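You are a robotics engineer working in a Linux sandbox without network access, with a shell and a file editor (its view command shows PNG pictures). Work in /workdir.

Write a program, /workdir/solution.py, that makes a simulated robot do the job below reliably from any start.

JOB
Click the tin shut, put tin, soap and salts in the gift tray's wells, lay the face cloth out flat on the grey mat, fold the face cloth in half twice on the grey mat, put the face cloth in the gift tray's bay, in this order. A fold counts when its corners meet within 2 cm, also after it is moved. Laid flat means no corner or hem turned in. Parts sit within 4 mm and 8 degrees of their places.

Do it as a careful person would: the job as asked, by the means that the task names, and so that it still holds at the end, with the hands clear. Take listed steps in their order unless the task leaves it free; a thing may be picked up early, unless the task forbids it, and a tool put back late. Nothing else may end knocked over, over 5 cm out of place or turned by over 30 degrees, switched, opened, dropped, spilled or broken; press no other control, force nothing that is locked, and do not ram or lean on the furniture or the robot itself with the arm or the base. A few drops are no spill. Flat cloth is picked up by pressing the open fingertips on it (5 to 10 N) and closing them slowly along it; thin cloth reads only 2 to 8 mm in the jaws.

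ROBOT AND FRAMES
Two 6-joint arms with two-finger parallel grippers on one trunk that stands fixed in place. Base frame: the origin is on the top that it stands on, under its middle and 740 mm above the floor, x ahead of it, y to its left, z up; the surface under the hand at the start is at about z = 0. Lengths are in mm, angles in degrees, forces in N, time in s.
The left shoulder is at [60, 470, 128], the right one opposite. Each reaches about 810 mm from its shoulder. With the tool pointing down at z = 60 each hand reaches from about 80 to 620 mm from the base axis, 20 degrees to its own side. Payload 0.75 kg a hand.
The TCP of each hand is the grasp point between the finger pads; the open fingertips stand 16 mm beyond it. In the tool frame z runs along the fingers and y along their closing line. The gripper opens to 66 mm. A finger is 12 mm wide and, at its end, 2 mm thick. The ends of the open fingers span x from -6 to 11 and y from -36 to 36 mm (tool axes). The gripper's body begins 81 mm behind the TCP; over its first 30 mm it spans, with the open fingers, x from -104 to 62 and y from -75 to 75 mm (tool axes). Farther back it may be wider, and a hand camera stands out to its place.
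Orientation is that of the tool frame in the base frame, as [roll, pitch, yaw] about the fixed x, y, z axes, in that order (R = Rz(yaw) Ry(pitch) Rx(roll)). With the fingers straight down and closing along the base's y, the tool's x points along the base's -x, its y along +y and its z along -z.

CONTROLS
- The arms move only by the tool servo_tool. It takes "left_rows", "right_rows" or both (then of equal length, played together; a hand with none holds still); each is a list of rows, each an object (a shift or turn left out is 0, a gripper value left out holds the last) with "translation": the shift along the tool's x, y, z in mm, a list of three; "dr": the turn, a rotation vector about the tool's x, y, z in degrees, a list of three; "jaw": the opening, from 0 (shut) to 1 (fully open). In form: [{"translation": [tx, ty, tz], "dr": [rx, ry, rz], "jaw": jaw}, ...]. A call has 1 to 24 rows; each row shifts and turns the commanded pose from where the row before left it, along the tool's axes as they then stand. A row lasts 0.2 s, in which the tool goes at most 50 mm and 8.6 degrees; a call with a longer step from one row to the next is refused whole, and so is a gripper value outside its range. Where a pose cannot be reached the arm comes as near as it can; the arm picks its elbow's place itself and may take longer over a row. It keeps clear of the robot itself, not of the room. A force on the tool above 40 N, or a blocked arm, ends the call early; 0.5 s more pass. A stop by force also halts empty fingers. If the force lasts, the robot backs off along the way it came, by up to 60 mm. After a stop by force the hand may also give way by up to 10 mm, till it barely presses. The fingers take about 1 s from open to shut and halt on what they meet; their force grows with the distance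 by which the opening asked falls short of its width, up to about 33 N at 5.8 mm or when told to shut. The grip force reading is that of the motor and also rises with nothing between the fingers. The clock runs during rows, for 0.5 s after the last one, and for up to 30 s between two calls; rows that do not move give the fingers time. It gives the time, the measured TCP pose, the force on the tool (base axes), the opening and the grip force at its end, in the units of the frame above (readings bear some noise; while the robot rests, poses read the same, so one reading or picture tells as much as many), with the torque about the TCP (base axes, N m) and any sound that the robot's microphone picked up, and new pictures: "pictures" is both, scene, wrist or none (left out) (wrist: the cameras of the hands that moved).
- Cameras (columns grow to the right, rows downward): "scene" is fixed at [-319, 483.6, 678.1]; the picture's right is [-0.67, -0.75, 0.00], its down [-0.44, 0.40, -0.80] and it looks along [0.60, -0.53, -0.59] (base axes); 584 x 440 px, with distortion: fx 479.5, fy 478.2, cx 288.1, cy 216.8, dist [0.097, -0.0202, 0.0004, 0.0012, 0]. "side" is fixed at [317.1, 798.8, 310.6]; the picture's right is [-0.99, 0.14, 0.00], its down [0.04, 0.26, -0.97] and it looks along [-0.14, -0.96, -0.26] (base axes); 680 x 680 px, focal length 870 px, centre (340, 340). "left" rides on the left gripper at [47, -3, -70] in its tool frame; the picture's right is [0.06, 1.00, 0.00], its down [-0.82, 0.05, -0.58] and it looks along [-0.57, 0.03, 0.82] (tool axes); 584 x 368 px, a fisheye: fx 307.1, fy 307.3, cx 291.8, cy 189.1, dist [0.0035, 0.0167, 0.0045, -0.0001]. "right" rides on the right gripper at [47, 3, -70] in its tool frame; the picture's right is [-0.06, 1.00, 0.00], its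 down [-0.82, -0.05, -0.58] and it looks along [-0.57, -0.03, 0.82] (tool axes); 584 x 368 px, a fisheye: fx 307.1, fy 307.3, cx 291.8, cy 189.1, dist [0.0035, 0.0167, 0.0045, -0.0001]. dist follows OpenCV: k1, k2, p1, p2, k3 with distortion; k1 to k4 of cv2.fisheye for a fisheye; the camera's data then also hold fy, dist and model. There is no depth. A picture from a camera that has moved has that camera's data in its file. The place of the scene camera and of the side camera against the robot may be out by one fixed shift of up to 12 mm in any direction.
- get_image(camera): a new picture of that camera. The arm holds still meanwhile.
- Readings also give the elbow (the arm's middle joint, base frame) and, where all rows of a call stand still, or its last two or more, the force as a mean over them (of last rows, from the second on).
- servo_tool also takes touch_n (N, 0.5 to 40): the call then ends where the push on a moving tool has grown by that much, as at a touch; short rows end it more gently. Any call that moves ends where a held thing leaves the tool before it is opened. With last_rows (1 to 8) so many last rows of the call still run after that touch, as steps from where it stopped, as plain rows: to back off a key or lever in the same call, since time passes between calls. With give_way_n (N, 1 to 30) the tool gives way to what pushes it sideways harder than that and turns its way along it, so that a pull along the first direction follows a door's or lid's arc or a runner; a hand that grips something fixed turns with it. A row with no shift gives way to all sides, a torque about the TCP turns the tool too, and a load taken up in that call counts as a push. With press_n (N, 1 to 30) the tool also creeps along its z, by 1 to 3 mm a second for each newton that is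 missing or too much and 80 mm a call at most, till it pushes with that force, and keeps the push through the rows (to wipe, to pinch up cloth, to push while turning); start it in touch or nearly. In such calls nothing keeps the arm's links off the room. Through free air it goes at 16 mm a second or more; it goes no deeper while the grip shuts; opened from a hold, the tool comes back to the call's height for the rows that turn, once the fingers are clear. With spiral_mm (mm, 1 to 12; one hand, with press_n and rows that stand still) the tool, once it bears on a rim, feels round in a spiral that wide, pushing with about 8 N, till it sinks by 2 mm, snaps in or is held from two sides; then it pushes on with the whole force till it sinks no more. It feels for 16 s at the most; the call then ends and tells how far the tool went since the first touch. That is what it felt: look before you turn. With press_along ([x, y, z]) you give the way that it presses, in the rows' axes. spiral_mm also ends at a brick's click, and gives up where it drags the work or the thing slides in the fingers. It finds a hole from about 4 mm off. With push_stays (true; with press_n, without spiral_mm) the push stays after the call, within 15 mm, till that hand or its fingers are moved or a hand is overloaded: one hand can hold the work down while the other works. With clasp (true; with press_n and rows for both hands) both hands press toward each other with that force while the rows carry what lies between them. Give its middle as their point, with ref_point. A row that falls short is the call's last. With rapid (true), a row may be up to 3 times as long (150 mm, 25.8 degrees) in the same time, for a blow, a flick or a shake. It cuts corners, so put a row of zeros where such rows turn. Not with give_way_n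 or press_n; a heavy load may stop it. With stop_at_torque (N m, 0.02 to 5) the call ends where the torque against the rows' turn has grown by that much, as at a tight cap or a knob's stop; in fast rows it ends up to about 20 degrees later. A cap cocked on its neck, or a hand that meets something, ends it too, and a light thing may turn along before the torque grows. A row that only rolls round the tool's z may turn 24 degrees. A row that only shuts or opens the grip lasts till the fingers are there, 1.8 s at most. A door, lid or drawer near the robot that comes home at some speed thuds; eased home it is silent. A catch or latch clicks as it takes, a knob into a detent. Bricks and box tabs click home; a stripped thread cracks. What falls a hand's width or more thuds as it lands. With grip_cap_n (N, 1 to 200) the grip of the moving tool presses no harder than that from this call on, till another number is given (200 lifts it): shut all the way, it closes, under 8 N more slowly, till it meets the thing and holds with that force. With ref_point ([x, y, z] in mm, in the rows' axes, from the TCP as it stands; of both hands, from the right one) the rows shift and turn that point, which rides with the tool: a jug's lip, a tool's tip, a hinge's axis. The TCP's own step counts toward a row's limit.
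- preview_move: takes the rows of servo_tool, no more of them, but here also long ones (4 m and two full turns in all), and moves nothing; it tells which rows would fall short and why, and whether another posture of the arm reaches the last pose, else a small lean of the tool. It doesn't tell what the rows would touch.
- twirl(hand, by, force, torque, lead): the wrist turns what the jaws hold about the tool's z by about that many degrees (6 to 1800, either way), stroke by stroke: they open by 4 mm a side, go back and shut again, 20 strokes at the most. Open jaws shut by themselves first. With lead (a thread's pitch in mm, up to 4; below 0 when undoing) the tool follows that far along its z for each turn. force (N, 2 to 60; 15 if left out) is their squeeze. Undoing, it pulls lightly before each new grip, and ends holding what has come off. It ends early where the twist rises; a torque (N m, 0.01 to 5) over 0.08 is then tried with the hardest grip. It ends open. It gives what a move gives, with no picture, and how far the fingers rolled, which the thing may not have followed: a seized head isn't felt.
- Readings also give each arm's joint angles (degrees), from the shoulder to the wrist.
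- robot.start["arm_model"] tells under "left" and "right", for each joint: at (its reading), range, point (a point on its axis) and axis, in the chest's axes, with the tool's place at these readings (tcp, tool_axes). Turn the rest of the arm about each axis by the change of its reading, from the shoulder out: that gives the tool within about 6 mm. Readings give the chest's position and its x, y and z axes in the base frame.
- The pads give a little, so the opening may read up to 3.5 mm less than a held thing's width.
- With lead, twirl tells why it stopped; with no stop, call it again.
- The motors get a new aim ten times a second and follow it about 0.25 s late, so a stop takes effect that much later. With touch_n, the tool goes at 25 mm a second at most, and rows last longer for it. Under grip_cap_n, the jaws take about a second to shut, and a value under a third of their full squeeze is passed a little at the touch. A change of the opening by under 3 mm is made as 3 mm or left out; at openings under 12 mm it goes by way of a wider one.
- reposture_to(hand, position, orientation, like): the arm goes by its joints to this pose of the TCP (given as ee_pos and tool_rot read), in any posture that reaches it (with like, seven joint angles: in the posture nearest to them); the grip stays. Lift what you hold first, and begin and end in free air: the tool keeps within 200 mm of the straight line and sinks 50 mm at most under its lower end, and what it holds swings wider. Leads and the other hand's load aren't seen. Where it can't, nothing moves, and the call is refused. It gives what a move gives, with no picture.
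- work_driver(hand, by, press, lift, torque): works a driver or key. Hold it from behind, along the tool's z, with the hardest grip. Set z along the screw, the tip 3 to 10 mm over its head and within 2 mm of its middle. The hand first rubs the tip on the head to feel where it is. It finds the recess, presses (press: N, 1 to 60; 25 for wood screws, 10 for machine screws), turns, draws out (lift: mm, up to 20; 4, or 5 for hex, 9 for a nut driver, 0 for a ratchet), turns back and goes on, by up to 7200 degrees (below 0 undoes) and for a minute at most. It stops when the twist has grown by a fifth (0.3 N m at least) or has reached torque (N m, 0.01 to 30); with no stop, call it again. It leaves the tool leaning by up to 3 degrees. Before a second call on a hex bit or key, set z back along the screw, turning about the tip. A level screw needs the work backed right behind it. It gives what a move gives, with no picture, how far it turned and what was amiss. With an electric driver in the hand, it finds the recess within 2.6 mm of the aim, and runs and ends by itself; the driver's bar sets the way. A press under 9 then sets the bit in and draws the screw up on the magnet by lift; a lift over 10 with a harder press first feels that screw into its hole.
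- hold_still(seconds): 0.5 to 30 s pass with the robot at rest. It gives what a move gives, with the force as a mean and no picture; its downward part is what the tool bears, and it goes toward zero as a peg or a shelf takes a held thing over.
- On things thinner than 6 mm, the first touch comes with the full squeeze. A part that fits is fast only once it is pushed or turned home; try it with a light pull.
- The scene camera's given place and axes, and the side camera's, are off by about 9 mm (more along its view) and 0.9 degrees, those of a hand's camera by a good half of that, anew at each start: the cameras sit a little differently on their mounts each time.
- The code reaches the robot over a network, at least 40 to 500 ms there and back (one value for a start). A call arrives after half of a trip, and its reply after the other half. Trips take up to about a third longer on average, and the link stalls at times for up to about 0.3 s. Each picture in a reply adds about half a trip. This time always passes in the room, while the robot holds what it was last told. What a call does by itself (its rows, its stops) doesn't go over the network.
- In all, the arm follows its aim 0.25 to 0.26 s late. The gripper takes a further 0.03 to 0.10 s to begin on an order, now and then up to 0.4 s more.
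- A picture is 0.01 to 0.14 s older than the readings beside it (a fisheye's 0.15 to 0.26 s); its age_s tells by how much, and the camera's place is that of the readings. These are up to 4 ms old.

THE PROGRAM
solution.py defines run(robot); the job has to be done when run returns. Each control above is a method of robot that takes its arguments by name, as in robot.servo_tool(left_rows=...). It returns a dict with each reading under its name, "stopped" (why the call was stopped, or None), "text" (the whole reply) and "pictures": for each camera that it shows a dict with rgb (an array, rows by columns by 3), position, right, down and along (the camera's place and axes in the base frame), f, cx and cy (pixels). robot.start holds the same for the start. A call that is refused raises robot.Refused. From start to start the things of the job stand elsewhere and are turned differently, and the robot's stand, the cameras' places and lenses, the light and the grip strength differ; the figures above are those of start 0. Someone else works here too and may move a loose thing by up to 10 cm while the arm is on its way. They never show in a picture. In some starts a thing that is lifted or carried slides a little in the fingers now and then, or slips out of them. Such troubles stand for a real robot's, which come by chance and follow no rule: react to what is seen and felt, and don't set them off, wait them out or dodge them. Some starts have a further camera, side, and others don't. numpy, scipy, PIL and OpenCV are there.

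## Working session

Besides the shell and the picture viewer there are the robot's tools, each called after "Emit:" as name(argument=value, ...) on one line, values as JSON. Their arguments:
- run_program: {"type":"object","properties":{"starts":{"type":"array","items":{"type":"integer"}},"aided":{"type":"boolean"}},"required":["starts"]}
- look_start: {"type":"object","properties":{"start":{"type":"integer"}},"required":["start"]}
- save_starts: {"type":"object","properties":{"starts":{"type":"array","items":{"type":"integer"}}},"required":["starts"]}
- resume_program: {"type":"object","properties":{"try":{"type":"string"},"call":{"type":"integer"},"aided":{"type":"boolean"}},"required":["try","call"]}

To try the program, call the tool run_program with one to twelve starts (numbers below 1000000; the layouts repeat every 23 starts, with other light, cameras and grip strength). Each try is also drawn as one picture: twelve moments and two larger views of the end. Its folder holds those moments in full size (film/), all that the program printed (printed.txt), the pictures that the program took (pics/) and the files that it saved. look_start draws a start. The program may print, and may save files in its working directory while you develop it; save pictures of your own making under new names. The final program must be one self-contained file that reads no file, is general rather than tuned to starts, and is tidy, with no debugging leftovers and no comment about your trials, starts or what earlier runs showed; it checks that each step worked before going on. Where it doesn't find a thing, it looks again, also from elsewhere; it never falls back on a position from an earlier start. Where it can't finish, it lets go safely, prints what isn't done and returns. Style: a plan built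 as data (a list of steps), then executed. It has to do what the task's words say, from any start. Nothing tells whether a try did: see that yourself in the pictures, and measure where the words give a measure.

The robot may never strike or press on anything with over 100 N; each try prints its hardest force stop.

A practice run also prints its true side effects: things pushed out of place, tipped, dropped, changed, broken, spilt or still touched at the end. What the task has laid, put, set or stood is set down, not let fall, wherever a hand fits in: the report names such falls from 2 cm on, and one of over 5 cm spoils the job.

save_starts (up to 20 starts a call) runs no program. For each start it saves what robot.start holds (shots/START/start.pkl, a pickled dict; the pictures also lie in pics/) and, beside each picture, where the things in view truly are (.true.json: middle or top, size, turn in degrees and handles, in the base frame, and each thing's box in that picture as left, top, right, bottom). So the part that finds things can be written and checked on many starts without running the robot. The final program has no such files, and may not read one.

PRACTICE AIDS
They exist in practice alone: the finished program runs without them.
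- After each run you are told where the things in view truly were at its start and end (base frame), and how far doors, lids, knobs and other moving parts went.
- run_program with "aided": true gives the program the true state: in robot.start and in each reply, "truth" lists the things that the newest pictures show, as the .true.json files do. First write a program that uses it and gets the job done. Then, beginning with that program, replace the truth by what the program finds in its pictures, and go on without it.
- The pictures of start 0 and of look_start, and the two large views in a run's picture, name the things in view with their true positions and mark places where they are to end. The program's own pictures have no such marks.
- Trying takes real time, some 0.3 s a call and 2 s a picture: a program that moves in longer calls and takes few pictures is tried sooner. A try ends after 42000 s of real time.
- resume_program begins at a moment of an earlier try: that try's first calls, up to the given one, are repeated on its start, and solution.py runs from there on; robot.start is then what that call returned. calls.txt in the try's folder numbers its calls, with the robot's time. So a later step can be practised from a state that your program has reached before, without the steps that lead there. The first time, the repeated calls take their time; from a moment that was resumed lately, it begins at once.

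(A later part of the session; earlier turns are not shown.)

```bash
cd /workdir && cat src/i_folder.py src/z_plan.py
```

```text
# ---------------------------------------------------------------- laying out, folding and packing the cloth

class Folder:
    """The steps with the face cloth."""

    SKEW, OVER_RIGHT, OVER_LEFT, ASIDE = 7.2, 5.5, -2.5, -2.2
    NEAR_X, LEFT_Y = 150.0, -44.0
    BITE, PRESS = 19, 13
    LIFTING = ((2, 40), (0, 97), (-20, 159), (-45, 212))
    LAYING = ((133, 204), (133, 146), (119, 115), (80, 75), (40, 35), (14, 9), (0, 0))
    TURNING_OUT = [[(28, 112, 33), (80, 68, 34), (128, 26, 44)]]
    SMOOTHING = [[(85, 85, 27), (22, 22, 24)], [(85, 85, 25.5), (22, 22, 22.5)]]

    def __init__(self, world, packer):
        self.world, self.packer, self.hands = world, packer, Hands(world)
        self.left, self.right = world.arms
        self.goal = self.view = None
        self.folds = 0

    # ------------------------------------------------------------ room on the mat

    def tray_edge(self):
        """How far to the right the tray reaches."""
        return carry(self.world.tray, raised(box_corners((0, 0), TRAY_SIZE), 0))[:, 1].min()

    def make_room(self):
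        """Choose the cloth's place on the mat, clear of the mast's foot, and slide the tray off it if need be."""
        mat, slack = self.world.mat[:2, 3], (np.array(MAT_SIZE) - CLOTH_SIDE) / 2 - 14
        beside = self.tray_edge() - CLOTH_SIDE / 2 - 18
        self.goal = np.clip([215, beside if -186 < beside < -150 else -150], mat - slack, mat + slack)
        if norm(self.goal + [-CLOTH_SIDE / 2, CLOTH_SIDE / 2]) < 55:
            self.goal[1] = mat[1] - slack[1]
        lack = self.goal[1] - beside
        if lack > 3:
            self.packer.slide_tray(self.world.tray[:2, 3] + [0, lack + 25])

    # ------------------------------------------------------------ seeing

    def find(self, point=None, height=CLOTH_HEIGHT, scale=1.0, first=None):
        """Look at the cloth where it is expected, else all over the table."""
        spots = [(self.right, self.goal + offset) for offset in ([80, -280], [0, 0], [220, -100], [120, -450])]
        spots += [(self.left, self.world.tray[:2, 3]), (self.left, np.array([400.0, 150.0]))]
        for arm, spot in ([] if point is None else [(first or self.right, point)]) + spots:
            self.view = self.hands.view(arm, spot, height, scale)
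            if self.view is not None:
                return self.view
            scale = 1.0
        raise Trouble("the face cloth could not be found")

    def lies_flat(self):
        sheet = self.view.sheet
        print("!  sheet %.2f" % (self.view.area / CLOTH_SIDE ** 2), sheet.sides.round(), "%.1f" % sheet.misfit, self.view.whole, tell(self))  # DEBUG
        return self.view.open.mean() > 0.93 and sheet.misfit < 13 and np.abs(sheet.sides - CLOTH_SIDE).max() < 12

    def lies_as_strip(self):
        strip = self.view.sheet
        print("!  strip", strip.sides.round(), "%.1f" % strip.misfit)  # DEBUG
        return strip.misfit < 24 and 115 < strip.size[0] < 165 and 260 < strip.size[1] < 310

    def lies_as_square(self):
        square = self.view.sheet
        print("!  square", square.sides.round(), "%.1f" % square.misfit)  # DEBUG
        return square.misfit < 28 and 110 < square.size.min() and square.size.max() < 170

    def lies_in_bay(self):
        outline = carry(inverse(self.world.tray), raised(self.view.outline, 0))
        return np.percentile(outside_box(outline, BAY_CENTRE, BAY_SIZE), 95) < 6

    def next_action(self):
        """Look at the cloth afresh and tell which action its state calls for."""
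        self.find(None if self.view is None else self.view.middle, LAYER * 2 ** self.folds - 3)
        if self.folds == 2 and self.lies_in_bay():
            return self.packer.put_tray_back
        if outside_box(carry(inverse(self.world.tray), raised(self.view.middle, 0)), (0, 0), TRAY_SIZE) < 0:
            raise Trouble("the face cloth lies across the gift tray")
        if self.folds and self.lies_as_square():
            self.folds = 2
            return self.pack
        if self.folds and self.lies_as_strip():
            return self.fold_twice
        return self.lay_flat

    def clean_corners(self):
        corners = [corner for corner in self.view.corners() if corner.flaw < 6]
        print("   corners", [(c.point.round(), round(c.inward), round(float(c.flaw), 1)) for c in corners])  # DEBUG
        return corners

    def left_reaches(self, corner):
        return self.hands.leaned(self.left, stance(corner.inside(24), 0, -90), most=30) is not None

    def overhang(self, sheet):
        return outside_box(carry(inverse(self.world.mat), raised(sheet.corners, 0)), (0, 0), MAT_SIZE).max()

    # ------------------------------------------------------------ laying out

    def draw_out(self):
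        """Draw the heap by its best corner to the far left of the mat."""
        end = np.array([425.0, min(max(self.goal[1] + 115, -25), self.tray_edge() - 30)])
        corners = self.clean_corners()
        if corners:
            start = min(corners, key=lambda corner: corner.flaw + norm(corner.point - end) / 40).inside(22)
        else:
            start = self.view.front(unit(end - self.view.middle), 18)
        self.hands.slide({self.right: (start, end)})
        self.find(end + unit(start - end) * 150)

    def swing_round(self):
        """Draw the corner that is to lie near and left toward its place, which frees the corner next to it."""
        end = np.array([190.0, self.goal[1] + 115])
        start = min(self.clean_corners(), key=lambda corner: norm(corner.point - end)).inside(22)
        print("!  swing", start.round(), end.round())  # DEBUG
        self.hands.slide({self.right: (start, end)})
        self.find(self.goal + [60, -20])

    def near_hem(self):
        """Two neighbouring corners, left and right, by which both hands can draw the cloth to its place."""
        pairs = [(a, b) for a, b in product(self.clean_corners(), repeat=2)
                 if 200 < norm(a.point - b.point) < 295 and 62 < bearing(a.point - b.point) < 150
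                 and (self.view.middle - a.point) @ across(b.point - a.point) > 0 and self.left_reaches(a)]
        return min(pairs, default=None,
                   key=lambda pair: pair[0].flaw + pair[1].flaw + abs(bearing(pair[0].point - pair[1].point) - 90) / 3)

    def spread(self, hem):
        """Draw the hem taut and square to the mat, then toward the robot."""
        starts = [corner.inside(24) for corner in hem]
        ends = np.array([102.0, self.goal[1]]) + [[0, 133], [0, -128]]
        x = max(min(start[0] for start in starts) - 10, ends[0][0])
        self.hands.slide({arm: (start, np.array([x, end[1]]), end)
                          for arm, start, end in zip((self.left, self.right), starts, ends)})
        self.find(self.goal)

    def free_run(self, start, way, most):
        """How far a fingertip can draw the cloth that way before it nears the tray, the robot or the table's ends."""
        for length in range(0, int(most), 5):
            point = start + way * (length + 5)
            if (point[0] > 530 and way[0] > 0 or point[0] < (110 if point[1] > -130 else 40) and way[0] < 0
                    or point[1] > self.tray_edge() - 28 and way[1] > 0 or point[1] < -490 and way[1] < 0
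                    or not 175 < norm(point - self.right.base) < 660):
                return length
        return most

    def draw(self, way, length):
        start = self.view.front(way, 18)
        shift = way * self.free_run(start, way, length)
        print("!  draw", start.round(), shift.round())  # DEBUG
        self.hands.slide({self.right: (start, start + shift)})
        self.find(self.view.middle + shift)

    def move_by(self, shift):
        """Draw the flat cloth by a shift, or by as much of it as there is room for."""
        def gain(way):
            wanted = max(shift @ way, 0)
            return wanted ** 2 - (wanted - min(self.free_run(self.view.front(way, 18), way, wanted), wanted)) ** 2

        way = max((heading(bearing(shift) + more) for more in sorted(range(-60, 61, 15), key=abs)), key=gain)
        self.draw(way, shift @ way + 8)

    def unroll(self):
        """Draw the cloth away from what is turned under, which rolls out behind it."""
        square = self.view.full_square()
        rim = np.vstack([line_edge(a, b, 10)[:, :2] for a, b in zip(square, np.roll(square, -1, 0))] + [square])
        lack = np.maximum(outside_polygon(rim, self.view.outline), 0.1)
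        way = -unit(lack ** 2 @ (rim - square.mean(0)))
        length = 2 * lack.max() + 90
        short = length - self.free_run(self.view.front(way, 18), way, length)
        if short > 30:
            self.draw(-way, short)
        self.draw(way, length)

    def lay_flat(self):
        self.folds = 0
        self.find()
        for share in (0.8, 0.45, 0.45, 0.35):
            if self.view.area > share * CLOTH_SIDE ** 2:
                return self.smooth()
            self.draw_out()
        raise DeadEnd("the face cloth would not open")

    def smooth(self):
        spread, areas = False, []
        for attempt in range(8):
            areas.append(self.view.area / CLOTH_SIDE ** 2)
            if attempt >= 4 and areas[-1] < min(areas[-4] + 0.04, 0.7):
                raise DeadEnd("the face cloth would not open")
            if self.lies_flat():
                sheet = self.view.sheet
                shift, askew = self.goal - sheet.middle, abs(bearing(sheet.ahead))
                print("!  place", shift.round(), round(askew), round(self.overhang(sheet)))  # DEBUG
                if askew < 11 and np.all(np.abs(shift) < [32, 22]) and self.overhang(sheet) < 3 * attempt + 2:
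                    return
                if askew < 7:
                    self.move_by(shift)
                elif shift[0] < -45 and self.left_reaches(sheet.corner(2)):
                    self.spread((sheet.corner(2), sheet.corner(3)))
                else:
                    self.move_by(shift + [90, 0])
            elif self.near_hem() and not spread:
                self.spread(self.near_hem())
                spread = True
            elif attempt == 0 and self.clean_corners():
                self.swing_round()
            else:
                self.unroll()
        raise Trouble("the face cloth would not lie flat")

    # ------------------------------------------------------------ folding

    def fold_once(self):
        """Turn the far hem over toward the robot, askew by what the second fold will take back."""
        sheet = self.view.sheet
        far_right, far_left, near_left, near_right = sheet.corners
        side = unit(near_left - near_right)
        way, twist = across(side), math.degrees((self.OVER_LEFT - self.OVER_RIGHT) / CLOTH_SIDE)
        draw, leftward = self.NEAR_X - min(near_left[0], near_right[0]) - Hem.DRAG, sheet.middle[1] + 146
        bias = side * (self.SKEW + 0.025 * leftward) - way * (0.06 * leftward + 0.035 * (draw - 36))
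        hems = [Hem(arm, corners, lying, 25, 1, bias + way * over, twist) for arm, corners, lying, over in (
            (self.left, (far_left, far_right), (near_left, near_right), self.OVER_LEFT),
            (self.right, (far_right, far_left), (near_right, near_left), self.OVER_RIGHT))]
        self.hands.turn_over(hems, draw)
        self.folds = 1
        self.find(hems[0].lying - side * 140 - way * 70, 2 * LAYER - 3, 0.8)
        if not self.lies_as_strip():
            raise Trouble("the first fold's corners do not meet")

    def line_up(self):
        """Draw the strip to the right, where the hand that folds it has room to lean clear of the mast and the tray."""
        strip = self.view.sheet
        left_y = max(self.LEFT_Y, self.world.mat[1, 3] - MAT_SIZE[1] / 2 + 205)
        shift = np.array([0, left_y - strip.corners[1:3, 1].mean()])
        if shift[1] < -16:
            start = self.view.front(unit(shift), 30)
            self.hands.slide({self.right: (start, start + shift)}, height=2 * LAYER + 3)
            self.find(strip.middle + shift, 2 * LAYER - 3, 0.8)
            print("!  lined", shift.round(), (self.view.middle - strip.middle).round(), tell(self))  # DEBUG
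            if not self.lies_as_strip():
                raise Trouble("the first fold has come apart")

    def fold_twice(self):
        """Turn the strip's right end over onto its left end, so that the first fold comes to lie on itself."""
        self.line_up()
        strip = self.view.sheet
        far_right, far_left, near_left, near_right = strip.corners
        aside = self.ASIDE + np.clip(strip.sides[1] - strip.sides[3], -8, 8)
        hem = Hem(self.right, (near_right, far_right), (near_left, far_left), 50, 2, strip.ahead * aside,
                  length=strip.size[1])
        self.hands.turn_over([hem], min(near_left[1] + 70 - self.tray_edge(), near_right[1] + 335, 50))
        self.folds = 2
        self.hands.wipe(hem)
        self.find(hem.lying + (hem.along - hem.way) * 70, 3 * LAYER, 0.65)
        if not self.lies_as_square():
            raise Trouble("the second fold's corners do not meet")

    def stroke_top(self, lines, lean=0):
        """Stroke the folded cloth along lines that are given from its open corner, and look at it again."""
        square, lines = self.view.sheet, np.array(lines)
        self.hands.stroke(self.right, np.dstack([square.from_open_corner(lines[..., :2]), lines[..., 2]]), lean)
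        self.find(square.middle, 3 * LAYER, 0.65)
        if not self.lies_as_square():
            raise Trouble("the second fold has come apart")

    def neaten(self):
        """Turn out a corner that is rolled back, then stroke the top layer's slack toward the open corner."""
        for _ in range(3):
            if not self.view.dog_eared():
                return self.stroke_top(self.SMOOTHING)
            self.stroke_top(self.TURNING_OUT, 25)
        raise Trouble("a corner of the face cloth stays rolled back")

    # ------------------------------------------------------------ packing

    def corner_grip(self, square):
        """A pose that pinches an open edge beside the four corners, and the way from there into the cloth."""
        corner, arm = square.corners[2], self.left
        legs = unit(square.corners[[1, 3]] - corner)
        for side, tilt, flip in product((1, 0), sorted(range(-28, 29, 4), key=abs), (0, 180)):
            along, inward = legs[side], legs[1 - side]
            point = corner + along * 31 + inward * self.BITE
            pose = swung(stance(point, 0, arm.facing(point, bearing(along) + flip), along * tilt), inward * 13)
            if all(self.hands.fits(arm, shifted(pose, up=up)) for up in (0, 60)):
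                return pose, inward
        raise Trouble("the folded face cloth is out of reach")

    def way_into_bay(self, grip, diagonal, middle):
        """A path that lays the hanging cloth along a diagonal of the bay; `middle` is from the grip."""
        tray, choices = self.world.tray, []
        for quarter in range(4):
            spin = bearing(tray[:, 0]) + 45 + 90 * quarter - bearing(diagonal)
            turned = turn([0, 0, spin])[:2, :2]
            point = carry(tray, raised(BAY_CENTRE, 0))[:2] - turned @ middle
            end = stance(point, BAY_FLOOR + 13, self.left.facing(point, grip[3] + spin), turned @ grip[4:])
            wished = [shifted(end, turned @ diagonal * run, rise) for run, rise in self.LAYING]
            path = [self.hands.leaned(self.left, pose, most=21) for pose in wished]
            if all(pose is not None for pose in path):
                choices.append((abs(end[3] - grip[3]) + 8 * norm(np.subtract(path, wished)[:, 4:]).max(), path))
        if not choices:
            raise Trouble("the bay is out of reach")
        return min(choices, key=lambda choice: choice[0])[1]

    def pack(self):
        """Take the folded cloth by its four corners, so that they stay together, and lay it in the bay."""
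        hands, arm, square = self.hands, self.left, self.view.sheet
        self.packer.find_tray()
        corner, diagonal = square.corners[2], unit(square.middle - square.corners[2])
        grip, inward = self.corner_grip(square)
        path = self.way_into_bay(grip, diagonal, square.middle - grip[:2] - inward * 15)
        self.world.park(self.right)
        self.world.travel(arm, shifted(grip, up=60), jaw=FULL_GAP, rest=2, pictures="wrist")
        seen = hands.close_view(arm, 2.5 * LAYER).corner_near(corner, unit(square.corners[[1, 3]] - corner) * 70)
        print("!  stack", grip.round(), None if seen is None else (seen - corner).round(1), uv(self, across(square.ahead), seen))  # DEBUG
        if seen is None:
            raise Trouble("the folded face cloth is not where it was")
        grip = shifted(grip, seen - corner)
        hands.pinch({arm: grip}, 4, 14, self.PRESS, FULL_GAP)
        print("!  took", arm.gap, (arm.pose() - grip)[:3].round(), tell(self))  # DEBUG
        hands.carry({arm: [hands.reach(arm, shifted(grip, diagonal * run, rise)) for run, rise in self.LIFTING]}, 90)
        print("!  hang", arm.gap, tell(self), path[0].round(), path[-1].round())  # DEBUG
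        self.world.travel(arm, path[0], height=212, speed=120)
        hands.carry({arm: path[1:]}, 90)
        print("!  laid", arm.gap, tell(self))  # DEBUG
        hands.rig.stay([arm], 5, jaw=FULL_GAP)
        hands.rise([arm])
        T = turn([0, 0, path[-1][3] - grip[3]])[:2, :2]  # DEBUG
        print("!  free", tell(self, T @ across(square.ahead)))  # DEBUG
        self.find(carry(self.world.tray, raised(BAY_CENTRE, 0))[:2], BAY_FLOOR + 3 * LAYER, 0.65, arm)
        print("!  bay", tell(self, T @ across(square.ahead)), (carry(inverse(self.world.tray), raised(self.view.middle, 0))[:2] - BAY_CENTRE).round())  # DEBUG
        if not self.lies_in_bay():
            raise Trouble("the face cloth does not lie in the bay")

    def inspect(self):
        if not self.lies_as_square():
            self.find(self.view.middle, BAY_FLOOR + 3 * LAYER, 0.8, self.left)
            if not self.lies_as_square():
                raise Trouble("the face cloth's corners have come apart")


# ---------------------------------------------------------------- the plan

Step = namedtuple("Step", "name action mend", defaults=[None])
MOST_MENDS = 4
UNREADABLE = (ValueError, ArithmeticError, IndexError, cv2.error)  # raised by a picture with too little in it


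def plan(world):
    """The steps in their order. After a trouble, a step's `mend` tells which action to go on from."""
    packer = Packer(world)
    folder = Folder(world, packer)
    return [
        Step("find the gift tray and the grey mat", world.survey),
        Step("click the tin shut", packer.shut_tin),
        Step("put the tin in its well", partial(packer.fill_well, SHUT_TIN)),
        Step("put the soap in its well", partial(packer.fill_well, SOAP)),
        Step("put the salts in their well", partial(packer.fill_well, SALTS)),
        Step("make room on the mat", folder.make_room),
        Step("lay the face cloth out flat", folder.lay_flat, folder.next_action),
        Step("fold the face cloth in half", folder.fold_once, folder.next_action),
        Step("fold the face cloth in half again", folder.fold_twice, folder.next_action),
        Step("smooth the folded face cloth", folder.neaten, folder.next_action),
        Step("put the face cloth in the bay", folder.pack, folder.next_action),
        Step("have the gift tray where it stood", packer.put_tray_back),
        Step("have the face cloth still folded", folder.inspect),
    ]


def clear_hands(world):
    """Set down whatever is held, let go, and take both hands up and away."""
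    rig = world.rig
    for arm in world.arms:
        if arm.gap > 2 and arm.grip > 2:
            rig.go(arm, shifted(arm.goal, up=min(8 - arm.goal[2], 0)), touch_n=12)
            rig.stay([arm], 3, jaw=min(arm.gap + 30, FULL_GAP))
        if arm.goal[2] < 90:
            rig.go(arm, world.within_reach(arm, shifted(arm.goal, up=95 - arm.goal[2])), speed=100)
    for arm in world.arms[::-1]:
        world.travel(arm, world.rest_pose(arm))


def run(robot):
    world = World(Rig(robot))
    steps = plan(world)
    index, mends, troubled = 0, 0, False
    while index < len(steps):
        try:
            if troubled:
                index = [step.action for step in steps].index(steps[index].mend())
            steps[index].action()
            index, troubled = index + 1, False
        except (Trouble, robot.Refused, *UNREADABLE) as trouble:
            print("! could not " + steps[index].name + ":", trouble)
            clear_hands(world)
            mends, troubled = mends + 1, True
            if steps[index].mend is None or mends > MOST_MENDS or isinstance(trouble, DeadEnd):
                print("! not done:", "; ".join(step.name for step in steps[index:]))
                return
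    clear_hands(world)
```

```bash
cd /workdir && cat src/h_hands.py
```

```text
# ---------------------------------------------------------------- cloth moves

class Hem:
    """One hand's part in a fold. It takes the hem `inset` from a corner, one finger beyond the hem, and turns it
    over till that corner lies `bias` off the lying one. Both come with their neighbours along their hems."""

    DEPTH, GAP, DRAG, RISE, LEAN, OPEN = 46.0, 60.0, 25.0, 85.0, 45, 40.0
    FLAP, EDGE, SKIM = {1: (0.2, 53.0), 2: (0.15, 41.0)}, {1: 3.0, 2: 15.0}, 3.0

    def __init__(self, arm, corners, lying, inset, layers, bias=(0.0, 0.0), twist=0.0, length=CLOTH_SIDE):
        self.arm, self.inset, self.layers, self.bias, self.length = arm, inset, layers, bias, length
        self.corner, self.along = corners[0], unit(corners[1] - corners[0])
        self.lying, self.lying_along = lying[0], unit(lying[1] - lying[0])
        self.side = np.sign(across(self.along) @ (self.lying - self.corner))
        self.way = across(self.along) * self.side
        self.twist = twist + wrap(bearing(self.lying_along) - bearing(self.along))
        self.tilt = self.end_tilt = self.lean = 0.0
        self.taut = None

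    def upright(self):
        point = self.corner + self.along * self.inset + self.way * (self.DEPTH - self.GAP / 2)
        yaw = bearing(self.along if self.layers == 1 else -self.along)
        return stance(point, 0, self.arm.facing(point, yaw), self.along * self.tilt)

    def grip(self, height=0.0):
        """The pose for the pinch, leaning so that one finger meets the cloth as the other meets the mat."""
        back = -self.along * height * math.tan(math.radians(self.tilt))
        return swung(shifted(self.upright(), back, height), self.way * (2 + 2.5 * self.layers))

    def drawn(self, draw):
        return shifted(self.upright(), -self.way * draw, LAYER * self.layers + 6)

    def follow(self, corner):
        """Take the lying corner where it is seen. A strip that one hand draws has swung about that hand."""
        if self.layers > 1:
            swing = (self.lying - corner) @ self.along / ((corner - self.taut[:2]) @ self.way)
            self.twist += self.side * math.degrees(swing)
        self.lying = corner

    def end(self):
        """Where to let go. The flap in the jaws grows with what the taut cloth lacks of its length."""
        flap = np.polyval(self.FLAP[self.layers], self.length - (self.lying - self.taut[:2]) @ self.way)
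        along = heading(bearing(self.along) + self.twist)
        point = self.lying + self.bias + along * self.inset - across(along) * self.side * flap
        height = LAYER * (self.layers + 1) + self.OPEN / 2 * math.sin(math.radians(self.lean))
        return stance(point, height, self.taut[3] + self.twist, along * self.end_tilt)

    def arc(self, tenths):
        """Poses along the way over. At the top the fingers keep out of the camera's line to the lying corner;
        then they come to lean so that the flap falls forward."""
        end, aside = self.end(), -self.along * (4 + self.end_tilt / 2) * (self.layers > 1)
        return [swung(self.taut + (end - self.taut) * (1 - math.cos(angle)) / 2
                      + np.r_[0, 0, self.RISE, 0, aside] * math.sin(angle),
                      -self.way * self.lean * np.clip(angle - math.pi / 2, 0, 1))
                for angle in np.multiply(tenths, math.pi / 10)]

    def release(self):
        """The poses by which the open fingers draw out from under the flap."""
        end = self.arc([10])[0]
        out = end - np.r_[50 * tool_frame(end)[:3, 2], 0, 0, 0]
        return [out, swung(shifted(out, up=30), self.way * self.lean)]

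    def wipe(self):
        """The poses by which shut fingertips sweep over the flap, just above it, to push out what stands in a ridge."""
        along, end = heading(bearing(self.along) + self.twist), self.end()
        point = self.lying + self.bias + along * 25
        return [np.r_[point - across(along) * self.side * back, 2 * LAYER * self.layers + up, end[3:]]
                for back, up in ((85, 35), (85, self.SKIM + 5), (80, self.SKIM), (10, self.SKIM), (10, 40))]

    def trial(self, changes):
        other = copy.copy(self)
        vars(other).update(changes)
        return other

    def first_poses(self, draw):
        return [shifted(self.drawn(draw), up=35), self.drawn(draw), self.grip(), self.grip(60)]

    def last_poses(self):
        return self.release() + self.arc((10, 9, 8, 6, 4, 2)) + self.wipe()[::3] * (self.layers > 1)

    def after(self, draw):
        """The hem as it should be after that draw."""
        return self.trial({"taut": self.drawn(draw), "lying": self.lying - self.way * (draw + self.DRAG)})


class Hands:
    """The ways of looking at, sliding, pinching and laying cloth."""

    VIEWS = ((470, 150, -20), (520, -150, -20), (520, 90, -20), (540, -90, -20), (540, 0, -20))
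    LEAST_GAP = {1: 2.5, 2: 5.2, 4: 7.5}  # by the number of layers in the jaws
    STARTS = [{"tilt": tilt} for tilt in sorted(range(-36, 37, 4), key=abs)]
    ENDS = [{"lean": lean, "end_tilt": tilt}
            for lean in range(Hem.LEAN, -1, -5) for tilt in sorted(range(-24, 25, 4), key=abs)]

    def __init__(self, world):
        self.world, self.rig = world, world.rig
        self.left, self.right = world.arms

    def glance(self, arm, point, distance, twist, tilt, height):
        """The cloth in two pictures from one pose, the fingers open and shut, each filling in the other."""
        self.world.park(self.left if arm is self.right else self.right)
        camera = self.world.look(arm, point, distance, twist, tilt, 25)
        if camera is None:
            return None
        self.rig.stay([arm], 6, jaw=0, pictures="wrist")
        shut = self.world.camera(arm)
        darker = cv2.GaussianBlur(brightness(camera.rgb) - brightness(shut.rgb), (0, 0), 1.5) > 30
        hidden = ndimage.binary_dilation(ndimage.binary_opening(darker, iterations=2), iterations=4)
        shut.rgb = np.where(hidden[..., None], camera.rgb, shut.rgb)
        return ClothView(shut, height)

    def view(self, arm, point, height=CLOTH_HEIGHT, scale=1.0):
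        """The most complete view that can be had of the cloth near a point; None if it does not show."""
        best = None
        for distance, twist, tilt in self.VIEWS:
            view = self.glance(arm, point, distance * scale, twist, tilt, height)
            if view is None or view.area < 3000:
                if best is None and view is not None:
                    return None
                continue
            print("   view", view.middle, "area %.2f" % (view.area / CLOTH_SIDE ** 2), "open %.2f" % view.open.mean())  # DEBUG
            best = view if best is None or view.open.mean() > best.open.mean() else best
            if view.whole:
                break
            point = view.middle
        return best

    def fits(self, arm, pose, room=20):
        return self.world.headroom(pose) > 0.3 * room and self.world.can_stand(arm, pose, room)

    def leaned(self, arm, pose, axis=None, most=45):
        """The pose with the least added lean that suits the arm, along `axis` if given; None if there is none."""
        ways = [heading(arm.outward(pose) + more) for more in (0, 45, -45, 90, -90, 135, -135, 180)]
        for lean in range(0, most + 1, 3):
            for way in (ways if axis is None else [axis, -axis])[:None if lean else 1]:
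                candidate = pose + np.r_[0, 0, 0, 0, way * lean]
                if self.fits(arm, candidate):
                    return candidate
        return None

    def reach(self, arm, pose, axis=None):
        found = self.leaned(arm, pose, axis)
        if found is None:
            print("! unreachable", arm.side, pose)  # DEBUG
            raise Trouble("the face cloth is out of the " + arm.side + " hand's reach")
        return found

    def come_down(self, poses, gap, height):
        """Bring the fingertips from above to `height` over their poses."""
        if len(poses) == 1:
            self.world.park(self.left if self.right in poses else self.right)
        return all(self.world.travel(arm, self.reach(arm, shifted(pose, up=60)), jaw=gap, rest=0)
                   for arm, pose in sorted(poses.items(), key=lambda item: item[0] is self.left)) and all(
            self.rig.move({arm: [shifted(pose, up=up)] for arm, pose in poses.items()}, speed=70, rest=0)
            for up in (height + 8, height))

    def rise(self, arms):
        paths = {}
        for arm in arms:
            above = shifted(arm.goal, up=50)
            suited = self.leaned(arm, above) if self.fits(arm, arm.goal) else None
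            paths[arm] = [above if suited is None else suited]
        self.rig.move(paths, speed=120, rest=0)

    def slide(self, strokes, force=4.0, height=9):
        """Press shut fingertips on the cloth and draw it along; `strokes` gives each arm's line of points."""
        for apart in (8, 16, 24, 32):
            paths = {}
            for arm, points in strokes.items():
                side = 1 if arm is self.right else -1
                poses = [stance(point, 0, 90 * side, (-6, apart * side)) if len(strokes) > 1
                         else stance(point, 0, arm.outward(np.mean(points, 0))) for point in points]
                paths[arm] = np.array([self.reach(arm, pose) for pose in poses])
            if len(paths) == 1 or min(room_between(*poses) for poses in zip(*paths.values())) > 15:
                break
        else:
            raise Trouble("the hands have no room side by side")
        if self.come_down({arm: path[0] for arm, path in paths.items()}, 0, height):
            run = np.r_[0, np.cumsum(np.max([norm(np.diff(path[:, :2], axis=0)) for path in paths.values()], 0) + 1)]
            marks = np.r_[np.linspace(0, run[-1], int(np.clip(run[-1] / 18, 3, 16)) + 1)[1:], run[-1]]
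            self.rig.play({arm: [None] * 7 + [shifted(np.array([np.interp(mark, run, values) for values in path.T]),
                                                      up=height) for mark in marks]
                           for arm, path in paths.items()}, press_n=force)
        self.rise(strokes)

    def stroke(self, arm, lines, lean=0):
        """Pass shut fingertips along each line of points in space, without pressing."""
        for line in lines:
            way = unit(line[-1, :2] - line[0, :2])
            poses = [self.reach(arm, stance(point, point[2], arm.outward(line[0]), way * lean)) for point in line]
            self.world.travel(arm, shifted(poses[0], up=30), height=line[0, 2] + 30, jaw=0, rest=0)
            if self.rig.lower(arm, poses[0], (8, 0), rest=0):
                self.rig.go(arm, *poses[1:], speed=45)
            self.rise([arm])
            print("!  stroked", tell(self, getattr(self, "way", None)), trueC(self)[2, :2].round())  # DEBUG

    def pinch(self, grips, layers, height, force, gap):
        """Press the open fingertips down from `height` over their poses and close them slowly on all the layers."""
        down = np.mean([-tool_frame(pose)[2, :3] for pose in grips.values()], 0)
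        if all(self.rig.move({arm: [shifted(pose, up=up)] for arm, pose in grips.items()}, speed=70, rest=0)
               for up in (height + 9, height)):
            for still in (7, 3, 3):
                gaps = {arm: min(arm.gap, gap) * np.r_[np.ones(still), 2 / 3, 1 / 3, 0] for arm in grips}
                if self.rig.stay(grips, still + 4, jaw=gaps, press_n=force, press_along=unit(down).tolist()):
                    break
        if not self.holds(grips, layers):
            raise Trouble("the face cloth was not caught in all its layers")

    def holds(self, arms, layers=1):
        return all(self.LEAST_GAP[layers] < arm.gap < 30 and arm.grip > 2 for arm in arms)

    def carry(self, paths, speed, **options):
        arrived = self.rig.move(paths, speed=speed, **options)
        if not self.holds(paths):
            raise Trouble("the face cloth slipped from the fingers")
        if not arrived:
            raise Trouble("the hand was held up on its way with the face cloth")

    def suit(self, hems, options, poses):
        """Give each hem one of the earliest options whose poses suit its arm and keep the hands apart."""
        fitting = []
        for hem in hems:
            trials = ((rank, option, poses(hem.trial(option))) for rank, option in enumerate(options))
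            suited = (trial for trial in trials if all(self.fits(hem.arm, pose) for pose in trial[2]))
            fitting.append(list(islice(suited, 6)))
        for choice in sorted(product(*fitting), key=lambda choice: sum(rank ** 2 for rank, _, _ in choice)):
            if len(hems) == 1 or min(map(room_between, choice[0][2], choice[1][2])) > 35:
                for hem, (_, option, _) in zip(hems, choice):
                    vars(hem).update(option)
                return True
        return False

    def lay_out_moves(self, hems, draw):
        """Tilt the hands as little, and lean them at the end as far, as may be; the draw, cut short if need be."""
        for draw in np.r_[np.arange(draw, 10, -12), 10]:
            if (self.suit(hems, self.STARTS, lambda hem: hem.first_poses(draw))
                    and self.suit(hems, self.ENDS, lambda hem: hem.after(draw).last_poses())):
                return draw
        raise Trouble("there is no room to fold the face cloth")

    def close_view(self, arm, height):
        """The cloth in the newest picture, from close by; what is dark beyond and between the fingertips is shadow."""
        camera = self.world.camera(arm)
        tips = camera.pixels(carry(arm.true_tool(), TIP + np.outer([-1, 1], [0, arm.gap / 2, 0])))
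        rows, columns = np.indices(camera.rgb.shape[:2])
        between = np.abs(columns - tips[:, 0].mean()) < np.ptp(tips[:, 0]) / 2 - 15
        return ClothView(camera, height, between | (rows < tips[:, 1].min() - 20))

    def sight_corner(self, hem, corner, legs):
        found = self.close_view(hem.arm, Hem.EDGE[hem.layers]).corner_near(corner, legs)
        print("!  corner", None if found is None else (found - corner).round(1))  # DEBUG
        return found

    def aim(self, hems):
        """From the top of the arc, see where the lying corners are; a cloth that has swung round lands askew."""
        seen = [self.sight_corner(hem, hem.lying, (hem.lying_along * 90, -hem.way * 70)) for hem in hems]
        if all(corner is not None for corner in seen):
            swing = (seen[0] - hems[0].lying - seen[-1] + hems[-1].lying) @ hems[0].way
            for hem in hems:
                hem.bias = hem.bias - hems[0].along * 0.36 * np.clip(swing, -14, 14)
        for hem, corner in zip(hems, seen):
            if corner is not None:
                hem.follow(corner)
        if not all(self.fits(hem.arm, pose, 8) for hem in hems for pose in hem.last_poses()):
            self.suit(hems, self.ENDS, Hem.last_poses)
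            print("!  resuit", [(h.lean, h.end_tilt) for h in hems])  # DEBUG

    def turn_over(self, hems, draw):
        """Pinch the hems, draw the cloth taut, carry them over onto the lying corners and let the flaps fall."""
        rig, arms, layers = self.rig, [hem.arm for hem in hems], hems[0].layers
        draw = self.lay_out_moves(hems, draw)
        print("!  plan", round(draw), [(h.tilt, h.lean, h.end_tilt) for h in hems], uv(self, hems[0].way, hems[0].lying))  # DEBUG
        if self.left not in arms:
            self.world.park(self.left)
        for hem in hems[::-1]:
            self.world.travel(hem.arm, hem.grip(60), jaw=Hem.GAP, rest=0)
        rig.move({hem.arm: [hem.grip(45)] for hem in hems}, speed=70, rest=2, pictures="wrist")
        for hem in hems:
            hem.corner = self.sight_corner(hem, hem.corner, (hem.along * 90, hem.way * 60))
            if hem.corner is None:
                raise Trouble("the face cloth is not where it was")
        self.pinch({hem.arm: hem.grip() for hem in hems}, layers, LAYER * layers + 3, 6, Hem.GAP)
        print("!  took", [arm.gap for arm in arms], [(hem.arm.pose() - hem.grip())[:3].round() for hem in hems], uv(self, hems[0].way, hems[0].lying))  # DEBUG
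        closer = (hems[-1].grip() - hems[0].grip() - arms[-1].pose() + arms[0].pose())[:2] @ hems[0].along
        for hem in hems:
            hem.inset += closer / 2
        self.carry({hem.arm: [hem.drawn(3), hem.drawn(draw)] for hem in hems}, 70)
        for hem in hems:
            hem.taut = np.r_[hem.arm.pose()[:3], hem.arm.goal[3:]]
            hem.lying = hem.lying - hem.way * (draw + Hem.DRAG)
        print("!  taut", [hem.taut[:3].round(1) for hem in hems], uv(self, hems[0].way, hems[0].lying))  # DEBUG
        self.carry({hem.arm: hem.arc(range(1, 6)) for hem in hems}, 90, rest=2, pictures="wrist")
        self.aim(hems)
        print("!  apex", ["%.1f" % (hem.length - (hem.lying - hem.taut[:2]) @ hem.way) for hem in hems], uv(self, hems[0].way, hems[0].lying))  # DEBUG
        self.carry({hem.arm: hem.arc(range(6, 10)) for hem in hems}, 80, rest=0)
        self.carry({hem.arm: hem.arc([10]) for hem in hems}, 60)
        print("!  down", [(arm.pose() - arm.goal)[:3].round() for arm in arms], uv(self, hems[0].way, hems[0].lying))  # DEBUG
        rig.stay(arms, 3, jaw=Hem.OPEN)
        print("!  open", uv(self, hems[0].way, hems[0].lying))  # DEBUG
        rig.move({hem.arm: hem.release() for hem in hems}, speed=70, rest=2, pictures="wrist")
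        print("!  done", uv(self, hems[0].way, hems[0].lying), tell(self, hems[0].way))  # DEBUG

    def wipe(self, hem):
        poses = hem.wipe()
        self.rig.go(hem.arm, *poses[:2], speed=80, jaw=0)
        self.rig.go(hem.arm, *poses[2:4], speed=50)
        self.rig.go(hem.arm, poses[4], speed=80, rest=4, jaw=FULL_GAP, pictures="wrist")
        print("!  wiped", uv(self, hem.way, hem.lying), tell(self, hem.way))  # DEBUG
```

```bash
cd /workdir && cat src/e_cloth_view.py; cat dev/t48.py; cat dev/pbuild.sh; cat dev/e35.py
```

```text
# ---------------------------------------------------------------- the cloth in pictures

CLOTH_SIDE, CLOTH_HEIGHT, LAYER = 280.0, 3.0, 6.0


def fit_line(points):
    """A point on the best line, its direction (first point to last) and the points' scatter."""
    middle = points.mean(0)
    _, spread, axes = np.linalg.svd(points - middle, full_matrices=False)
    return middle, axes[0] * np.sign(axes[0] @ (points[-1] - points[0])), spread[1] / math.sqrt(len(points))


def meeting(point_a, way_a, point_b, way_b):
    return point_a + way_a * ((point_b - point_a) @ across(way_b)) / (way_a @ across(way_b) + 1e-9)


class Corner:
    """A corner of the cloth's outline; `flaw` is small for a true corner that lies flat."""

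    def __init__(self, point, inward, angle, flaw):
        self.point, self.inward, self.angle, self.flaw = point, inward, angle, flaw

    def inside(self, depth):
        return self.point + depth * heading(self.inward)


def outside_polygon(points, polygon):
    """How far each point lies outside a polygon; below 0 inside it."""
    polygon = np.asarray(polygon, np.float32)
    return np.array([-cv2.pointPolygonTest(polygon, (float(x), float(y)), True) for x, y in points])


class Sheet:
    """The four-sided figure that fits an outline where it is `shown`. Its corners: far right, far left, near left,
    near right."""

    def __init__(self, outline, shown=slice(None)):
        corners = cv2.boxPoints(cv2.minAreaRect(outline.astype(np.float32))).astype(float)
        corners = np.array(sorted(corners, key=lambda corner: (bearing(corner - corners.mean(0)) + 90) % 360))
        for reach in (16, 6, 4):
            lines = [self.edge(outline[shown], a, b, reach) for a, b in zip(corners, np.roll(corners, -1, 0))]
            corners = np.array([meeting(*lines[k - 1], *lines[k]) for k in range(4)])
        self.corners, self.middle = corners, corners.mean(0)
        self.sides = norm(np.roll(corners, -1, 0) - corners)
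        self.ahead = unit(corners[0] + corners[1] - corners[2] - corners[3])
        self.size = np.array([self.sides[1::2].mean(), self.sides[::2].mean()])
        self.misfit = max(np.abs(outside_polygon(outline[shown], corners)).max(initial=0),
                          outside_polygon(corners, outline).max() - 2)

    @staticmethod
    def edge(outline, start, end, reach):
        way = unit(end - start)
        share = (outline - start) @ way / norm(end - start)
        near = (np.abs((outline - start) @ across(way)) < reach) & (np.abs(share - 0.5) < 0.44)
        return fit_line(outline[near][np.argsort(share[near])])[:2] if near.sum() > 12 else (start, way)

    def corner(self, index):
        return Corner(self.corners[index], bearing(self.middle - self.corners[index]), 90.0, 0.0)

    def from_open_corner(self, offsets):
        """Points at these distances ahead and to the right of the near left corner."""
        return self.corners[2] + np.asarray(offsets) @ unit(self.corners[[1, 3]] - self.corners[2])


class ClothView:
    """The cloth's outline on the table, anticlockwise in steps of 2 mm, from one picture."""

    STEP = 2.0

    def __init__(self, camera, z=CLOTH_HEIGHT, surely=False):
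        self.camera, self.clear = camera, clear_mask(camera.rgb, 3, surely)
        self.outline, self.open = np.zeros((0, 2)), np.zeros(0, bool)
        red, green, blue = np.moveaxis(cv2.GaussianBlur(camera.rgb, (0, 0), 0.8).astype(int), -1, 0)
        pink, glare = cloth_mask(camera.rgb), (red > 240) & (blue > 185) & (green - blue < 24)
        labels, _ = ndimage.label(pink | glare)
        patches = []
        for label in np.flatnonzero(np.bincount(labels[pink], minlength=1) > 300):
            pixels = np.argwhere(pink & (labels == label))[:, ::-1]
            middle = camera.on_plane(pixels.mean(0), z)
            if -120 < middle[0] < 620 and abs(middle[1]) < 750:
                patches.append((labels == label) & hull_mask(pixels, pink.shape))
        self.mask = ndimage.binary_fill_holes(max(patches, key=np.sum)) if patches else None
        if patches:
            self.trace(z)

    def trace(self, z):
        fine = cv2.resize(cv2.GaussianBlur(self.mask.astype(np.float32), (0, 0), 0.6), None, fx=3, fy=3)
        contours, _ = cv2.findContours((fine > 0.5).astype(np.uint8), cv2.RETR_EXTERNAL, cv2.CHAIN_APPROX_NONE)
        pixels = ndimage.gaussian_filter1d((max(contours, key=len)[:, 0] - 1) / 3, 2, axis=0, mode="wrap")
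        points = self.camera.on_plane(pixels, z)[:, :2]
        free = sample(self.clear.astype(np.uint8), pixels, 0) > 0
        if cv2.contourArea(points.astype(np.float32), True) < 0:
            points, free = points[::-1], free[::-1]
        along = np.r_[0, np.cumsum(np.minimum(norm(np.diff(points, axis=0)), 10))]
        marks = np.arange(0, along[-1], self.STEP)
        self.outline = np.stack([np.interp(marks, along, values) for values in points.T], -1)
        self.open = np.interp(marks, along, free) > 0.99

    @property
    def whole(self):
        return len(self.open) > 0 and self.open.mean() > 0.99

    @property
    def sheet(self):
        return Sheet(self.outline, ndimage.minimum_filter1d(self.open, 11, mode="wrap"))

    @property
    def area(self):
        return cv2.contourArea(self.outline.astype(np.float32)) if len(self.outline) else 0.0

    @property
    def middle(self):
        moments = cv2.moments(self.outline.astype(np.float32))
        return np.array([moments["m10"], moments["m01"]]) / moments["m00"]

    def front(self, way, depth):
        """The point `depth` inside the outline, straight that way from its middle."""
        ray = self.middle + np.outer(np.arange(0, 260, 2.0), way)
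        return ray[max(np.flatnonzero(outside_polygon(ray, self.outline) < -depth), default=0)]

    def corner_near(self, corner, legs, reach=45.0):
        """The corner expected near that point, whose two edges run about along `legs`; None if it does not show."""
        if not len(self.outline):
            return None
        normals = across(unit(np.roll(self.outline, -2, 0) - np.roll(self.outline, 2, 0)))
        ways = unit(legs)
        edges = [self.outline[self.open & (normals @ other > 0.85)] for other in ways[::-1]]
        shifts = np.arange(-reach, reach + 1, 3.0)
        best = (0.0, None)
        for angle in range(-16, 17, 2):
            axes = ways @ turn([0, 0, angle])[:2, :2].T
            votes = []
            for edge, order, length in zip(edges, (1, -1), norm(legs)):
                along, off = ((edge - corner) @ np.linalg.inv(axes[::order])).T
                within = (along > shifts[:, None] + 12) & (along < shifts[:, None] + length)
                votes.append(within @ np.exp(-((off[:, None] - shifts) / 3) ** 2))
            score = votes[0] * votes[1].T
            if score.max() > best[0]:
                best = (score.max(), corner + shifts[list(np.unravel_index(score.argmax(), score.shape))] @ axes, axes)
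        if best[0] < 40:
            return None
        _, corner, axes = best
        lines = []
        for edge, way, length in zip(edges, axes, norm(legs)):
            along = (edge - corner) @ way
            near = (np.abs((edge - corner) @ across(way)) < 4) & (along > 0) & (along < length)
            points = edge[near][np.argsort(along[near])]
            lines.append(fit_line(points)[:2] if np.ptp(along[near]) > 35 else (points.mean(0), way))
        return meeting(*lines[0], *lines[1])

    def dog_eared(self):
        """Whether a corner is rolled back over the twice-folded cloth: its edges cast lines of shadow on the top."""
        spots = self.sheet.from_open_corner(np.mgrid[25:121, 35:126].T)
        pixels = self.camera.pixels(raised(spots.reshape(-1, 2), 5 * LAYER))
        shade, clear = (sample(image.astype(np.float32), pixels).reshape(spots.shape[:2])
                        for image in (self.camera.rgb[..., 1], self.clear))
        shade = ndimage.gaussian_filter(np.log(shade + 10), 1.5)
        lines = (ndimage.grey_closing(shade, 17) - shade) * (ndimage.minimum_filter(clear, 9) > 0.99)
        print("!  lines %.3f" % np.percentile(lines[8:-8, 8:-8], 98))  # DEBUG
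        return np.percentile(lines[8:-8, 8:-8], 98) > 0.2

    def full_square(self):
        """The corners of the square that the cloth would cover if it lay open."""
        best = (-1.0, None)
        for angle in range(90):
            axes = np.array([heading(angle), heading(angle + 90)])
            local = self.outline @ axes.T
            ends = np.array([np.percentile(local, 2, 0) + CLOTH_SIDE / 2, np.percentile(local, 98, 0) - CLOTH_SIDE / 2])
            for x, y in np.ndindex(2, 2):
                centre = np.array([ends[x, 0], ends[y, 1]])
                score = np.exp(-(outside_box(local, centre, (CLOTH_SIDE, CLOTH_SIDE)) / 4) ** 2).sum()
                if score > best[0]:
                    best = (score, box_corners(centre, (CLOTH_SIDE, CLOTH_SIDE)) @ axes)
        return best[1]

    def corners(self, leg=34):
        """The outline's sharp corners, the best first."""
        count, far, near = len(self.outline), round(leg / self.STEP), 3
        if count < 4 * far:
            return []
        before, after = (unit(np.roll(self.outline, shift, 0) - self.outline) for shift in (7, -7))
        bend = np.where((across(after) * before).sum(1) > 0, (before * after).sum(1), -1)
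        found = []
        for index in np.flatnonzero((bend > -0.62) & (bend == ndimage.maximum_filter1d(bend, 13, mode="wrap"))):
            legs = [(index + way * np.arange(near, far + 1)) % count for way in (-1, 1)]
            if not self.open[(index + np.arange(-10, 11)) % count].all():
                continue
            legs = [leg[np.logical_and.accumulate(self.open[leg])] for leg in legs]
            (point_a, way_a, scatter_a), (point_b, way_b, scatter_b) = (fit_line(self.outline[leg]) for leg in legs)
            point = meeting(point_a, way_a, point_b, way_b)
            angle = math.degrees(math.acos(np.clip(way_a @ way_b, -1, 1)))
            flaw = abs(angle - 90) / 10 + scatter_a + scatter_b + norm(self.outline - point).min() / 2
            found.append(Corner(point, bearing(way_a + way_b), angle, flaw))
        return sorted(found, key=lambda corner: corner.flaw)
import sys,re,glob,numpy as np
np.set_printoptions(suppress=True,linewidth=200,precision=1)
def q(l): return np.array([[int(x) for x in m] for m in re.findall(r'(-?\d+),(-?\d+),(-?\d+)',l)[:4]],float)
def four(l):
    m=re.search(r'<4:(\d+) al\[(.*?)\] ac\[(.*?)\] z\[(.*?)\]',l)
    return None if not m else (int(m[1]),np.array([m[k].split() for k in(2,3,4)],float).T)
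f=lambda v:' '.join('%3.0f'%x for x in np.ravel(v))
def desc(Q): return '%s |%s |%s'%(f((Q[0]-Q[1])[:2]),f((Q[2]-Q[3])[:2]),f((Q[:2].mean(0)-Q[2:].mean(0))[:2]))
import os; TAGS=os.environ.get('T','bay').split(',')
print('start variant         | fold1 R(s,x) L(s,x) | max c0-c1 | c2-c3 | mov-lie  z0 || bay max ...'); R=[]
for run in sys.argv[1:]:
  for d in sorted(glob.glob('/workdir/runs/%03d_*'%int(run)),key=lambda d:int(d.split('start')[1])):
    T=[l[1:].strip() for l in open(d+'/trace.txt') if l.startswith('!')]; g=lambda t:[l for l in T if l.startswith(t)]
    row='%3s %-16s'%(d.split('start')[1],' '.join(g('V')[0].split()[2:]) if g('V') else '')
    D=[l for l in g('done') if not four(l)]
    if D: Q=q(D[-1]); a,b=Q[1]-Q[0],Q[2]-Q[3]; row+='|'+f([a[1],a[0],b[1],b[0]])
    else: row+='|'+' '*15
    for tag in (g('wiped') or g('done'),*(g(t) for t in TAGS)):
        if tag and four(tag[-1]): m,Q=four(tag[-1]); row+=' ||%3d: %s z%2d'%(m,desc(Q),Q[0,2])
    print(row,*g('trouble'),*g('could'))
#!/bin/bash
# aided build that only listens to the truth (no extra calls): same timing as the final program
cd /workdir; : > tmp/count.txt; dev/build.sh dev/tell.py dev/passive.py dev/w.py dev/snap.py src/z_plan.py dev/e28.py "$@"
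def op(F,kind,bite=19,force=10,swing=13,inset=70):
    hands,arm,W=F.hands,F.right,F.world; rig=hands.rig; sq=F.view.sheet; K=sq.corners; way=across(sq.ahead)
    if kind=='crease':
        along=unit(K[0]-K[3]); inward=across(along); g=K[3]+along*inset+inward*bite; k=1.0
    else:
        inward=unit(K[2]-K[0]); along=-across(inward); g=K[0]+inward*(bite+8); k=1.42
    grip=None
    for tilt,flip in product(sorted(range(-28,29,4),key=abs),(0,180)):
        p=swung(stance(g,0,arm.facing(g,bearing(along)+flip),along*tilt),inward*swing)
        if grip is None and hands.fits(arm,p) and hands.fits(arm,shifted(p,up=60)): grip=p
    if grip is None: raise Trouble('no grip')
    W.travel(arm,shifted(grip,up=65),jaw=FULL_GAP,rest=2,pictures='wrist')
    print('!  op',kind,grip.round(),tell(F,way))
    hands.pinch({arm:grip},2,18,force,FULL_GAP)
    print('!  took2',arm.gap,(arm.pose()-grip)[:3].round(),tell(F,way))
    end=shifted(grip,-inward*8,13)
    up=[hands.reach(arm,shifted(grip,inward*r*k,z*k)) for r,z in ((2,40/k),(5,90),(20,140),(60,165))]
    path=[hands.reach(arm,shifted(end,inward*r*k,z*k)) for r,z in ((135,150),(115,120),(88,86),(56,50),(28,24),(8,6),(0,0))]
    hands.carry({arm:up},90); print('!  hang2',arm.gap,tell(F,way))
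    hands.carry({arm:path},90,pictures='scene')
    print('!  laid2',arm.gap,tell(F,way))
    rig.stay([arm],5,jaw=FULL_GAP); hands.rise([arm]); r=tell(F,way); print('!  free2',r)
    F.find(sq.middle,3*LAYER,0.65); print('!  moved',(F.view.middle-sq.middle).round(),F.view.sheet.sides.round())
    return r.startswith('<4') and int(r[3:].split()[0])<45
OPS=[('crease',{}),('corner',{})]
def run(robot):
    W=World(Rig(robot)); steps=_plan(W); n=variant(); F=steps[6].action.__self__; kind,v=OPS[n%3//2]; print('! V',n,kind)
    try:
        for k in (0,5,6,7,8,9):
            if k>6: snap(F,str(k))
            steps[k].action()
        snap(F,'10')
        for m in range(2):
            if not op(F,kind,**v): break
    except Trouble as e: print('! trouble',e)
    clear_hands(W)
```

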